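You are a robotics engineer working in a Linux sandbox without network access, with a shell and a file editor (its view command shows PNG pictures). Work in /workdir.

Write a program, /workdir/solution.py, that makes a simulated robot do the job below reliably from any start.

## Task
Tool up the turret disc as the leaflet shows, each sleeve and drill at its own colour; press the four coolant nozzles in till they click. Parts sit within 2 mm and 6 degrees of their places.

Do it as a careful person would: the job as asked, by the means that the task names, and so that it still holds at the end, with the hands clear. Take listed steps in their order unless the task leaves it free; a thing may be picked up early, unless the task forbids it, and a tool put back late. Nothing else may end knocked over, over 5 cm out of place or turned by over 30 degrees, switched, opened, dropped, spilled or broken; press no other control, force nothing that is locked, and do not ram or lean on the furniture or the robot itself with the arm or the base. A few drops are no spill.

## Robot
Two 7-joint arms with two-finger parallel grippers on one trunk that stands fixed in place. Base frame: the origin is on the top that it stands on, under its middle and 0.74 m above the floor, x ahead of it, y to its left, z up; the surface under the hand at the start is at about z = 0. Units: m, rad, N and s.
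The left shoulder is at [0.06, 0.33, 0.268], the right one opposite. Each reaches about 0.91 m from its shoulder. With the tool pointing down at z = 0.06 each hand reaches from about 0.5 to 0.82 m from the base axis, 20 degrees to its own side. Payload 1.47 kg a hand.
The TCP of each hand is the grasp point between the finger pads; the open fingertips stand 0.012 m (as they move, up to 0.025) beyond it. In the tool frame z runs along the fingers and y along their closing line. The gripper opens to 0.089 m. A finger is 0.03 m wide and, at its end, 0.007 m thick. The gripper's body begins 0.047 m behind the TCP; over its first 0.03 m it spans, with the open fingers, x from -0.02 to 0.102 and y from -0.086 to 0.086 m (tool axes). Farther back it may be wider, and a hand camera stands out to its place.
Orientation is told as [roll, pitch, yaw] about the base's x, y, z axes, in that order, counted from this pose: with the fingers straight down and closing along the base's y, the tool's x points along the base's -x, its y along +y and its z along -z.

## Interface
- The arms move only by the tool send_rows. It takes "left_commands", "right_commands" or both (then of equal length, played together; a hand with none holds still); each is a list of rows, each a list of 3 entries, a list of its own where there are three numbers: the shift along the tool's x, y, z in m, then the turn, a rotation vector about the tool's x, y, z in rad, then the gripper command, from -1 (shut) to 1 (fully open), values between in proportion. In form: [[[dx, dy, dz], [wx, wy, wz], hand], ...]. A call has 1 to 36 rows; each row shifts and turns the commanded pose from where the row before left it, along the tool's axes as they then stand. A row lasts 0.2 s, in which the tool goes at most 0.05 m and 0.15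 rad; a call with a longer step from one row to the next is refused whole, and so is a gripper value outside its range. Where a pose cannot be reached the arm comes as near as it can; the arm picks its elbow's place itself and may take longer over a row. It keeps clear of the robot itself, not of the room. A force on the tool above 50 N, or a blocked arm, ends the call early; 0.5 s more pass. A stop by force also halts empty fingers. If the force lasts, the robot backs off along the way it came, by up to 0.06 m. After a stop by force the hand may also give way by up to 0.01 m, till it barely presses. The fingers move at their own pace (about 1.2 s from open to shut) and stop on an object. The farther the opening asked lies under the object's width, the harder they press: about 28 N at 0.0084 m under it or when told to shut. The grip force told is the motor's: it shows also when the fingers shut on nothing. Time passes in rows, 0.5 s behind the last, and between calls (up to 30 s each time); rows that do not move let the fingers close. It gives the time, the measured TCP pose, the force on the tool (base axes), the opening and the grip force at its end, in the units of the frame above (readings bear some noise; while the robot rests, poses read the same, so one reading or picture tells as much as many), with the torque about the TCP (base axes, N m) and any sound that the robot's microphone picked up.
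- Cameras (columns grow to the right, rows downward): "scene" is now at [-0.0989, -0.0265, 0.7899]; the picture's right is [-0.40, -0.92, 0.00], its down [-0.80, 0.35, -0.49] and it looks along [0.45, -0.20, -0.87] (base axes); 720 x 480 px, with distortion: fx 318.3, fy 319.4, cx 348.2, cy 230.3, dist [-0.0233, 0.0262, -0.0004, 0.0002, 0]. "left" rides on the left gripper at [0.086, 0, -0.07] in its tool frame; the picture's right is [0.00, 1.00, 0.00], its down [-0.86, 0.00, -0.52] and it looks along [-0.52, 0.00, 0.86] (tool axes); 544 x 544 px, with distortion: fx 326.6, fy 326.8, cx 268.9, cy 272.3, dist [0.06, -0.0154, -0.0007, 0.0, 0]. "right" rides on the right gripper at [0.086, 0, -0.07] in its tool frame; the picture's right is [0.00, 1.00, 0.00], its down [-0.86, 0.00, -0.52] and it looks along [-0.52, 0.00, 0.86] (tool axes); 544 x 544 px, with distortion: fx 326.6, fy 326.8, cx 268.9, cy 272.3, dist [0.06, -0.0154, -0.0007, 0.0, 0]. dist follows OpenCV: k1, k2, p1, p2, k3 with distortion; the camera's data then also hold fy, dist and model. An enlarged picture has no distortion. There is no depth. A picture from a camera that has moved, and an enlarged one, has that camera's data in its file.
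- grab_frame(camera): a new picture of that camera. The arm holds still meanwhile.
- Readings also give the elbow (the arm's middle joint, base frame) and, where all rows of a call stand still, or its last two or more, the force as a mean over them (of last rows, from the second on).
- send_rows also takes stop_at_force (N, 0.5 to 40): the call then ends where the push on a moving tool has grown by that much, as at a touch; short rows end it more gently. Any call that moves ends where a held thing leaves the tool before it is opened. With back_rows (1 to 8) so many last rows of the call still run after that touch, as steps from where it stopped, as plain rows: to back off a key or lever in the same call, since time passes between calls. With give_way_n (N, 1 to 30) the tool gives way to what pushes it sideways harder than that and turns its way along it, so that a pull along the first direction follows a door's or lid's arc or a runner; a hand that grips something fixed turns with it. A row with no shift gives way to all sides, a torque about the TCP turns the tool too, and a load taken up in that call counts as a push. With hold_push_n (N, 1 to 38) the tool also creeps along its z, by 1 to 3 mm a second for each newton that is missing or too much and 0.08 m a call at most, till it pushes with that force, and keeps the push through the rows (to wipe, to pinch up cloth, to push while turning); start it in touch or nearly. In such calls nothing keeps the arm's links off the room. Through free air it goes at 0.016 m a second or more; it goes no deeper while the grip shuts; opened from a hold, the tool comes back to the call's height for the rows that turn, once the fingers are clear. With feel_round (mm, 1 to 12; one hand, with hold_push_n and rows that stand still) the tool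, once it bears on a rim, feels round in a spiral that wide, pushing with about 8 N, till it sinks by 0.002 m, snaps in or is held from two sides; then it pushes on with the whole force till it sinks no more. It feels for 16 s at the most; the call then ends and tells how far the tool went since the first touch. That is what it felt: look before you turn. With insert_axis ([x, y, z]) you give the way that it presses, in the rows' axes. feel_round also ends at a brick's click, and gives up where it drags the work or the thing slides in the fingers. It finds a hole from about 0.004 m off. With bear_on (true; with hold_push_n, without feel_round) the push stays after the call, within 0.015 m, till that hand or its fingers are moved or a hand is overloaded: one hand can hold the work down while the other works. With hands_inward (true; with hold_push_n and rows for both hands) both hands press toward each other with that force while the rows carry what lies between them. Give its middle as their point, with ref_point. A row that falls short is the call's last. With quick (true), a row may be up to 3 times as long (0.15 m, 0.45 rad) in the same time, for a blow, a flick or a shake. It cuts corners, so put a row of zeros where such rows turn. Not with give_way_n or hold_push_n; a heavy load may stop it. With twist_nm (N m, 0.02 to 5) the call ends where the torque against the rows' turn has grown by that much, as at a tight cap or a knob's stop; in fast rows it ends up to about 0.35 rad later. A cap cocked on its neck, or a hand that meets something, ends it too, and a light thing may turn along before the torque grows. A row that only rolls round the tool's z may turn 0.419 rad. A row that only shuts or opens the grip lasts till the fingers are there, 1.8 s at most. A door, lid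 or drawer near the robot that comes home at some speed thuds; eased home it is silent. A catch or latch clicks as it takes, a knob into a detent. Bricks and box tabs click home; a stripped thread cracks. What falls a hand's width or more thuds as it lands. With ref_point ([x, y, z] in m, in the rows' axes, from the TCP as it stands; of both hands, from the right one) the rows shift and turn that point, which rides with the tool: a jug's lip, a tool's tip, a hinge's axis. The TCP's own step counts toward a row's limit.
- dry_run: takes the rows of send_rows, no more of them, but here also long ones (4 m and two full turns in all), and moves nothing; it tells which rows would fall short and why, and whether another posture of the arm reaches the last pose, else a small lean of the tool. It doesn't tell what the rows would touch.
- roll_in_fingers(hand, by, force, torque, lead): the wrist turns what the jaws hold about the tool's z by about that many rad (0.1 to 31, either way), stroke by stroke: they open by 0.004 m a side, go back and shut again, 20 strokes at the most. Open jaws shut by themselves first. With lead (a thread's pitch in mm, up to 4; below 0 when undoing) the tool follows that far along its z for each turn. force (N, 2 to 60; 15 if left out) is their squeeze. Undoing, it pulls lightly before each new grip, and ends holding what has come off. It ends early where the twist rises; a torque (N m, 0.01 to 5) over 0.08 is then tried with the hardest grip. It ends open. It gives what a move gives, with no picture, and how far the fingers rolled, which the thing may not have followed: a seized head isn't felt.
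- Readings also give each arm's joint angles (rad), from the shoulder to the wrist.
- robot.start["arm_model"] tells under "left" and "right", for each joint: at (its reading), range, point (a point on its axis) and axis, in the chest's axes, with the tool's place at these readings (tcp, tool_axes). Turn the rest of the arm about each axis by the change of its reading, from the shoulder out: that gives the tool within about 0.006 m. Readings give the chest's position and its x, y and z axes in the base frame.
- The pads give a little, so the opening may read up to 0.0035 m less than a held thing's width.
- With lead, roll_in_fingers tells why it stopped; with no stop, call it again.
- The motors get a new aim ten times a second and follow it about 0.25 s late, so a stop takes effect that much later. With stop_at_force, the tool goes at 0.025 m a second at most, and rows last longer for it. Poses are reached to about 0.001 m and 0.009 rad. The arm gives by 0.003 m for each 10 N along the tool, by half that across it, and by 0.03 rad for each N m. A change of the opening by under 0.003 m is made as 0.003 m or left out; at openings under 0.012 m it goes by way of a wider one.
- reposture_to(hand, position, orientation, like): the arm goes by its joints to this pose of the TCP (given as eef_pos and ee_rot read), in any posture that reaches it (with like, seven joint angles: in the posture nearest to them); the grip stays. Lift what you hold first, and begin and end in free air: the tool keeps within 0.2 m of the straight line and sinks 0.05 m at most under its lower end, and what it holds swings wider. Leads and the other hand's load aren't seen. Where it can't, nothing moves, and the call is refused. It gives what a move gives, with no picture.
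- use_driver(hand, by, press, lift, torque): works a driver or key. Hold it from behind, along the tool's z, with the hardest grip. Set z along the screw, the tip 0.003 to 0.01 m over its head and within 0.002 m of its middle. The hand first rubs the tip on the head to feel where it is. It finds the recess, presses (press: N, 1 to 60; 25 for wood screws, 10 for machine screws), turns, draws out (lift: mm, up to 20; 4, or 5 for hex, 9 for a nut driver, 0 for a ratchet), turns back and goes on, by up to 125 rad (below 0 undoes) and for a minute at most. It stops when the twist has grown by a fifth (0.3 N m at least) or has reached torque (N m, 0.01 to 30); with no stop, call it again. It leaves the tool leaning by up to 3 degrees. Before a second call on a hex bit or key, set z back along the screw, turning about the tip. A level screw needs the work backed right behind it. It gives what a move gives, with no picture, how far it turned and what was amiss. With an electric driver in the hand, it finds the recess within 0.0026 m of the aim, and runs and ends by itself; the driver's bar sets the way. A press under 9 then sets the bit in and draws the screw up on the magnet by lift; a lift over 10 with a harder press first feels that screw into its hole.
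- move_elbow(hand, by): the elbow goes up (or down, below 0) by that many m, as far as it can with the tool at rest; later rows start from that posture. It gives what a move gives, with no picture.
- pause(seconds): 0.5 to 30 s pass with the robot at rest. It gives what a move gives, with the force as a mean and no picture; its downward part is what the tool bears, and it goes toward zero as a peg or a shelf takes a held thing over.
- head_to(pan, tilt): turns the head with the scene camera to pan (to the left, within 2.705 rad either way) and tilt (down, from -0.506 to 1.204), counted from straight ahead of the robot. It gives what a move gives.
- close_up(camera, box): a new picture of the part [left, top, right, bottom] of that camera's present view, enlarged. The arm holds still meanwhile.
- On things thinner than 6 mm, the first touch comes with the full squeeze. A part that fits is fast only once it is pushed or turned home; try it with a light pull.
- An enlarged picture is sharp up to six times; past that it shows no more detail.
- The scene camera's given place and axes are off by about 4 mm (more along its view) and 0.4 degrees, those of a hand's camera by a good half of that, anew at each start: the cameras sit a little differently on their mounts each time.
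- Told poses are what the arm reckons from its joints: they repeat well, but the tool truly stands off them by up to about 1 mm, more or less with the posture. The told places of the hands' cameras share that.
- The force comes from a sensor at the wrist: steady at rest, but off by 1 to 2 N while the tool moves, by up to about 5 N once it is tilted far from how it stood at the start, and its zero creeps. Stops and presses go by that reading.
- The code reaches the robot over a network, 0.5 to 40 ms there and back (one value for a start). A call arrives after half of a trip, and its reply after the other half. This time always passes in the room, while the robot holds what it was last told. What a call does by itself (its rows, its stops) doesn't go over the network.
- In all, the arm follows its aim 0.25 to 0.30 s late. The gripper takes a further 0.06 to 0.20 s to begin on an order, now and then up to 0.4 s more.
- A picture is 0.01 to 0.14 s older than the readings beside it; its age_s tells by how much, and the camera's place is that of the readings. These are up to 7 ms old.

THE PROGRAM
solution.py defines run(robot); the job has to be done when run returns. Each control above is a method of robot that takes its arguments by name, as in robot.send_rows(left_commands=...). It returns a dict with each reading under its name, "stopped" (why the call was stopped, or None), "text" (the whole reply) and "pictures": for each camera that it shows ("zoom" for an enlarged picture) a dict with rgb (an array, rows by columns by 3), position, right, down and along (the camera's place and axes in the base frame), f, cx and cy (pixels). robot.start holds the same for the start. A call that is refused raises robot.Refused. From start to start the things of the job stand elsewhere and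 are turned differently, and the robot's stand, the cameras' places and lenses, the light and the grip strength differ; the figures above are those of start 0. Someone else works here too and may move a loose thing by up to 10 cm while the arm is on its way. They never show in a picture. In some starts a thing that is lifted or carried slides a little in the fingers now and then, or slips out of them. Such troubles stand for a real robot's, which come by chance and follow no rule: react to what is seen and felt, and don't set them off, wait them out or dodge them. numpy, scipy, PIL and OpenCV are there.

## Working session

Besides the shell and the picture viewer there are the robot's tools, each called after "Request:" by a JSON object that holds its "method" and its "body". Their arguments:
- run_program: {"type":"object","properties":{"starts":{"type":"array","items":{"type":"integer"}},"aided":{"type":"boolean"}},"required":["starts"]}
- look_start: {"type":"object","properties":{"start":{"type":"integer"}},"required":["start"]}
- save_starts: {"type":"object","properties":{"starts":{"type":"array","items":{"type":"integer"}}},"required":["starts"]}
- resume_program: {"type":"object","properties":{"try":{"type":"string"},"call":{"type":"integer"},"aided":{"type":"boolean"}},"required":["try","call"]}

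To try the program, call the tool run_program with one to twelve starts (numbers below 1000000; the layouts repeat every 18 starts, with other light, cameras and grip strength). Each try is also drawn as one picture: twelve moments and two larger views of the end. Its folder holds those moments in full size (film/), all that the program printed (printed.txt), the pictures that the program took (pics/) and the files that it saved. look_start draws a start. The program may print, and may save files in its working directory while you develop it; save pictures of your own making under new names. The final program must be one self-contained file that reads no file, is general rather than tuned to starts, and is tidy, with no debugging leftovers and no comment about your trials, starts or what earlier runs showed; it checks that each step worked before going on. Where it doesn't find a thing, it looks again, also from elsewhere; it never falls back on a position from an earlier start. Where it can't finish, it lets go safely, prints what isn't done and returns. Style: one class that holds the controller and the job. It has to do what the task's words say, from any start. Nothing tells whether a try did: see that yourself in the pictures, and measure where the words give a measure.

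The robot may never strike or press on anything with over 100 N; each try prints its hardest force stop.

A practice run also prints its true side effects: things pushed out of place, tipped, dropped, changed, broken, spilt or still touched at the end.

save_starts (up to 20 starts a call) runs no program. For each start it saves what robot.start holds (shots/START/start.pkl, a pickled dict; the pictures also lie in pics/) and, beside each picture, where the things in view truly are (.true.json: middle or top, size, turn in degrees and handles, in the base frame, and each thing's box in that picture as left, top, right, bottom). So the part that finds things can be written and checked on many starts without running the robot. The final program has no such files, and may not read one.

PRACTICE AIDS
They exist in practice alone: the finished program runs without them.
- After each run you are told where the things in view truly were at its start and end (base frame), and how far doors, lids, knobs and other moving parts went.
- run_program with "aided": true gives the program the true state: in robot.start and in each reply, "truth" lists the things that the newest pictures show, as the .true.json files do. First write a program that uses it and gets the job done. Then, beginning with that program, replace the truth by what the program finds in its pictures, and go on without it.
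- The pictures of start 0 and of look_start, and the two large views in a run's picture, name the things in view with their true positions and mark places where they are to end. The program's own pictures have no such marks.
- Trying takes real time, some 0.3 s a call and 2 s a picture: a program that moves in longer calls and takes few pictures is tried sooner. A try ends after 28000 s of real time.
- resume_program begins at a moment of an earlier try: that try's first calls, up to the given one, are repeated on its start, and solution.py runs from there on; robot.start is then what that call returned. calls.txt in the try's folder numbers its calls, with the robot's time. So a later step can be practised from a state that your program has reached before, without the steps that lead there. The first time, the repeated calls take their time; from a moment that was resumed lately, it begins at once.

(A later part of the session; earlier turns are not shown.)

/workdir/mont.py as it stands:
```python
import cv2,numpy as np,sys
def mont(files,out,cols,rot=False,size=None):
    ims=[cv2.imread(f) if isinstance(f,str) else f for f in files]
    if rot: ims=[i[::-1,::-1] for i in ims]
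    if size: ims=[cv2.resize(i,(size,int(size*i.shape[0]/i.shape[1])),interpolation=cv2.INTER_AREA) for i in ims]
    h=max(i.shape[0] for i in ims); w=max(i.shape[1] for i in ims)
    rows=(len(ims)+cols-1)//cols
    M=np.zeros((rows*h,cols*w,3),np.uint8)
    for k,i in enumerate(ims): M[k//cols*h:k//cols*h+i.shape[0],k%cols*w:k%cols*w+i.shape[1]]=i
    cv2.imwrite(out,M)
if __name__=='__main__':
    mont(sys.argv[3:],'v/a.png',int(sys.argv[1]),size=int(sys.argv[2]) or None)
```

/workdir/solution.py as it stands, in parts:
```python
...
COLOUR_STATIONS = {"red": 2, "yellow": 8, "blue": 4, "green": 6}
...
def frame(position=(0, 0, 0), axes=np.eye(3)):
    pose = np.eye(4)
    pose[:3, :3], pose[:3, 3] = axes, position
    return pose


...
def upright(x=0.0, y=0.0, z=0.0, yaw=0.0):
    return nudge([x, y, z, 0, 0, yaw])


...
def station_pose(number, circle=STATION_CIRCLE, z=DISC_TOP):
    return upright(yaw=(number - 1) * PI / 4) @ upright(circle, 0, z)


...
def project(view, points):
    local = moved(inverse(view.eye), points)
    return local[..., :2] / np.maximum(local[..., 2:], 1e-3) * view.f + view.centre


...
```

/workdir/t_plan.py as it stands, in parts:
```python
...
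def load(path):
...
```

View /workdir/v/a.png

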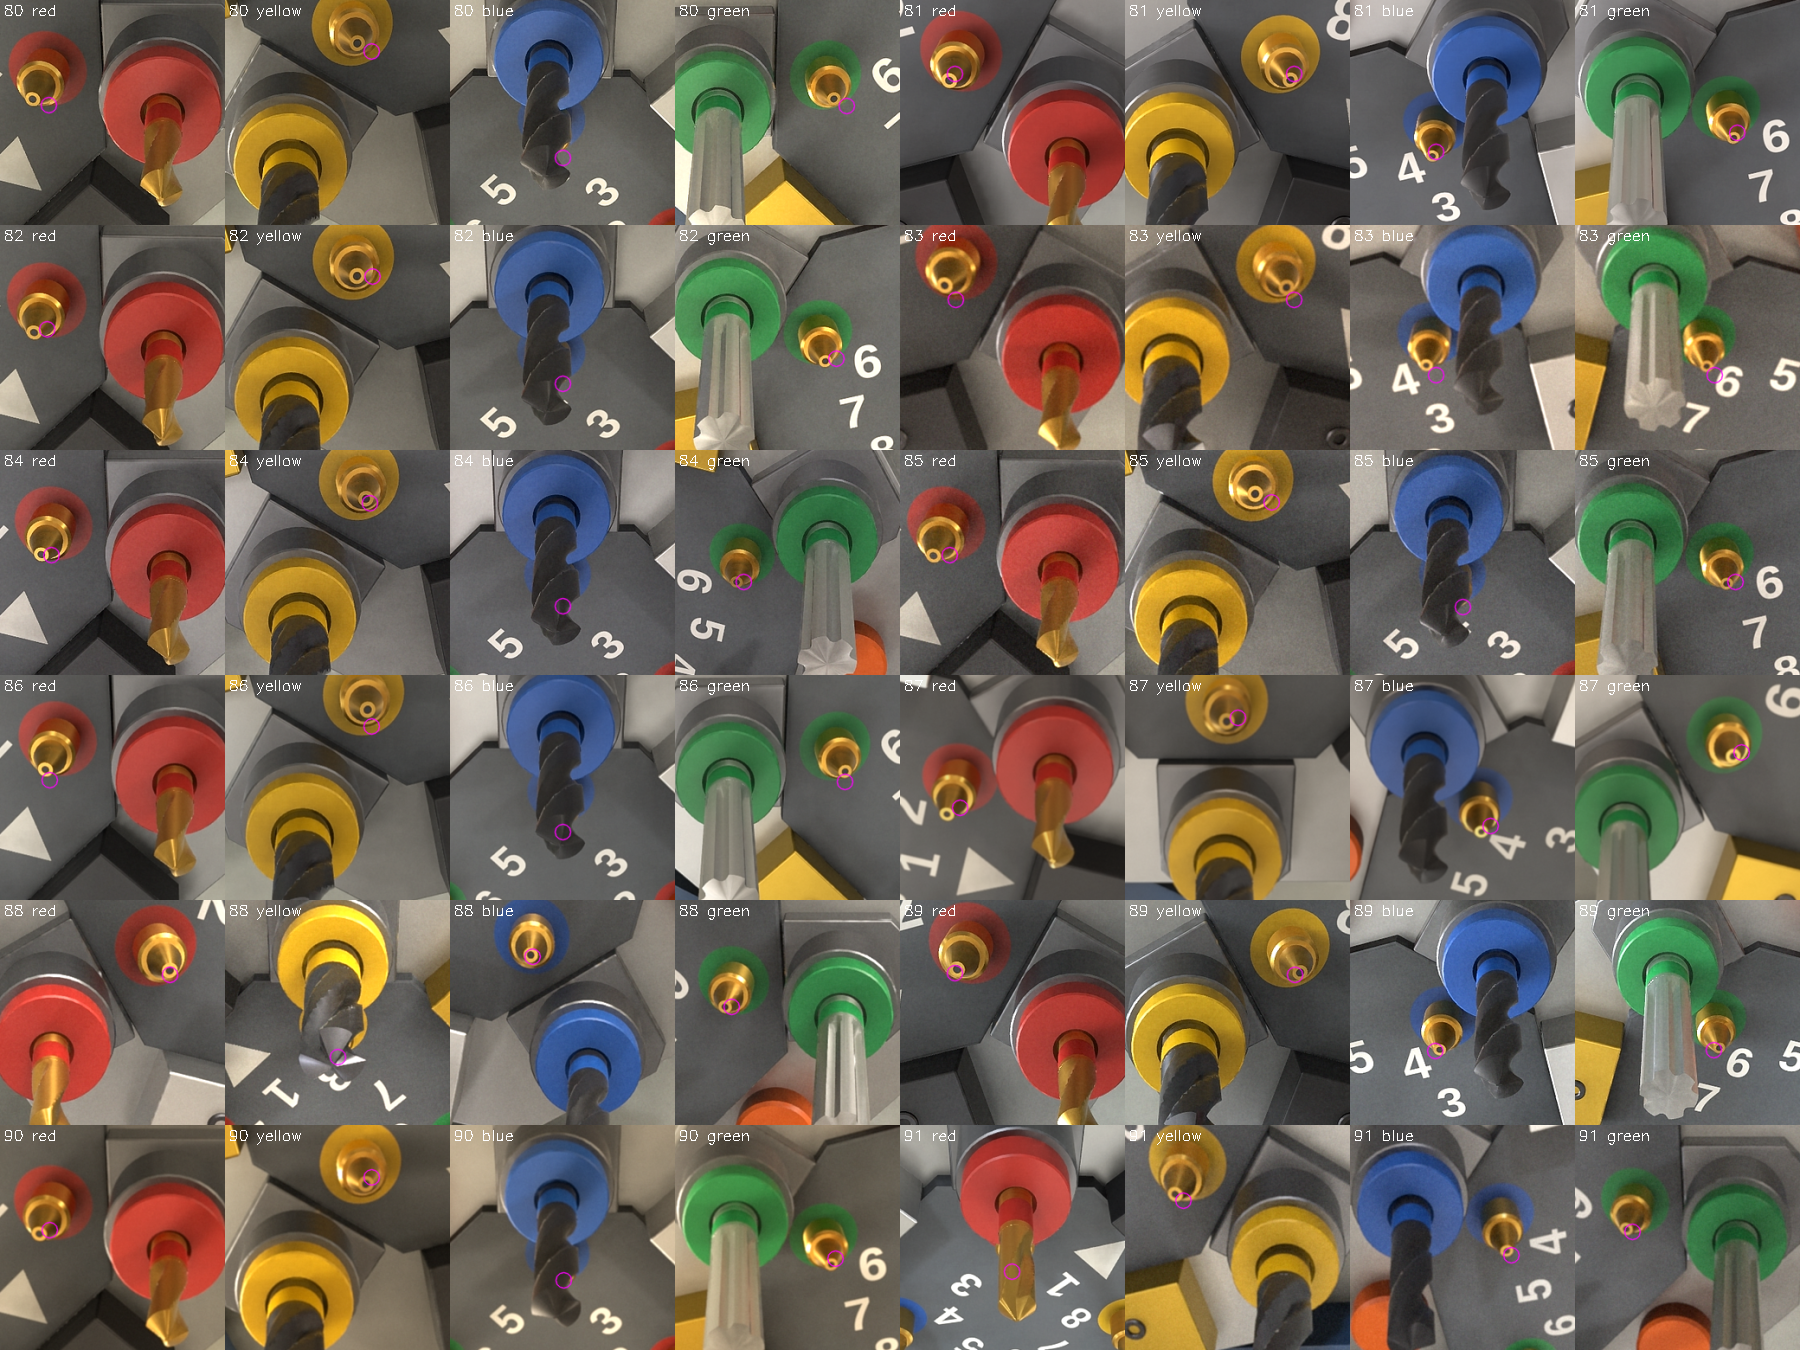

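```bash
cd /workdir && cat > /tmp/e2.py <<'E'
import glob,json,os,sys,cv2,numpy as np
from mont import mont
import final_v14 as S
ims=[]
for s,c in [(80,'blue'),(82,'blue'),(84,'blue'),(85,'blue'),(86,'blue'),(88,'yellow'),(90,'blue'),(91,'red')]:
    disc=S.upright(0.3325,-0.12,0,np.radians(-135)) if s%18==1 else S.upright(0.35,-0.22,0,np.pi)
    fs=sorted(glob.glob(f'runs/045_start{s}/pics/*_zoom.png'),key=lambda f:-int(os.path.basename(f).split('_')[0]))
    n=S.COLOUR_STATIONS[c]
    noz=disc@S.station_pose(n,S.NOZZLE_CIRCLE,S.HUB_TOP); sl=disc@S.station_pose(n,z=0.116)
    for f in fs:
        j=json.load(open(f[:-3]+'json'))
        v=S.Record(eye=S.frame(j['position'],np.transpose([j[k] for k in('right','down','along')])),f=j['f'],centre=np.array([j['cx'],j['cy']]))
        uv=S.project(v,np.array([sl[:3,3]]))[0]
        if abs(uv[0]-272)<40 and abs(uv[1]-250)<90 and j['f']>400 and j['position'][2]<0.28: break
    im=cv2.imread(f); im=np.clip(im*min(2,170/np.percentile(im,85)),0,255).astype(np.uint8)
    im=cv2.resize(im,(330,330),interpolation=cv2.INTER_AREA); cv2.putText(im,f'{s} {c}',(3,15),0,0.5,(255,0,255),1); ims.append(im)
mont(ims,'v/a.png',4)
E
PYTHONPATH=. python3 /tmp/e2.py
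```

```text
Traceback (most recent call last):
  File "/tmp/e2.py", line 1, in <module>
    import glob,json,os,sys,cv2,numpy as np
ModuleNotFoundError: No module named 'cv2'
```

View /workdir/v/a.png

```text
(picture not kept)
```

```bash
cd /workdir && cp /tmp/e2.py endcheck2.py && python3 endcheck2.py && cp v/a.png v/hidden8.png
```

```text
(no output)
```

View /workdir/v/hidden8.png

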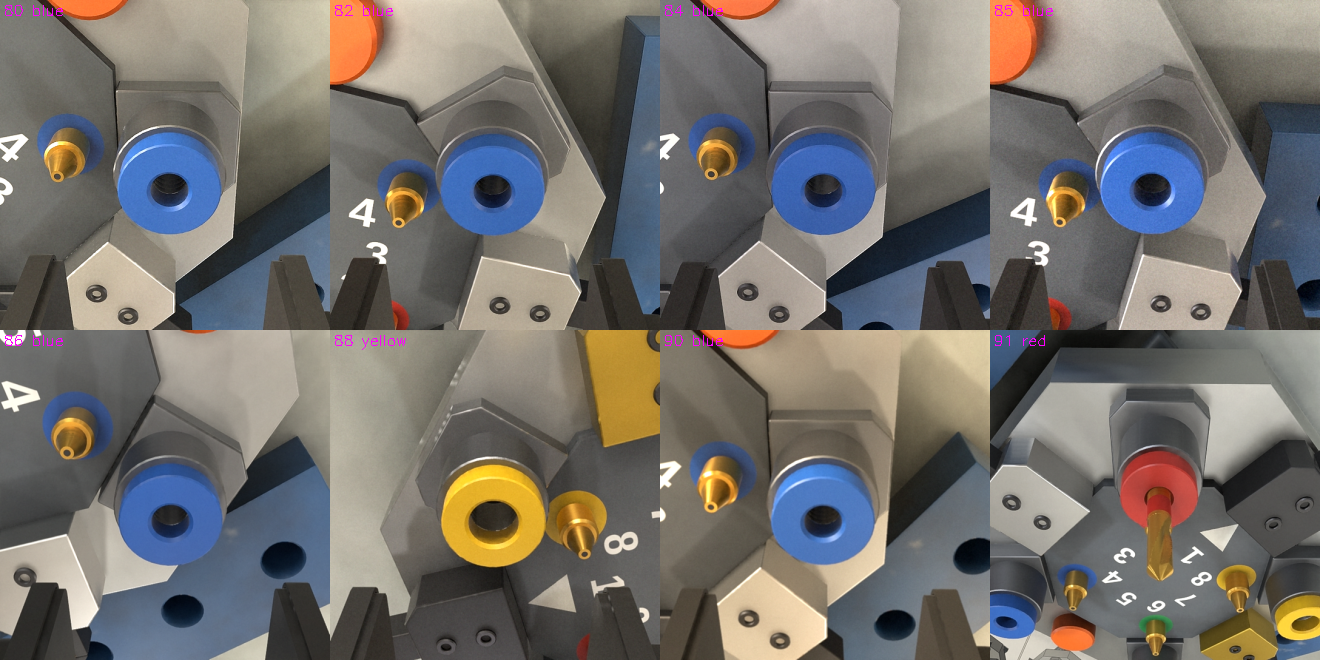

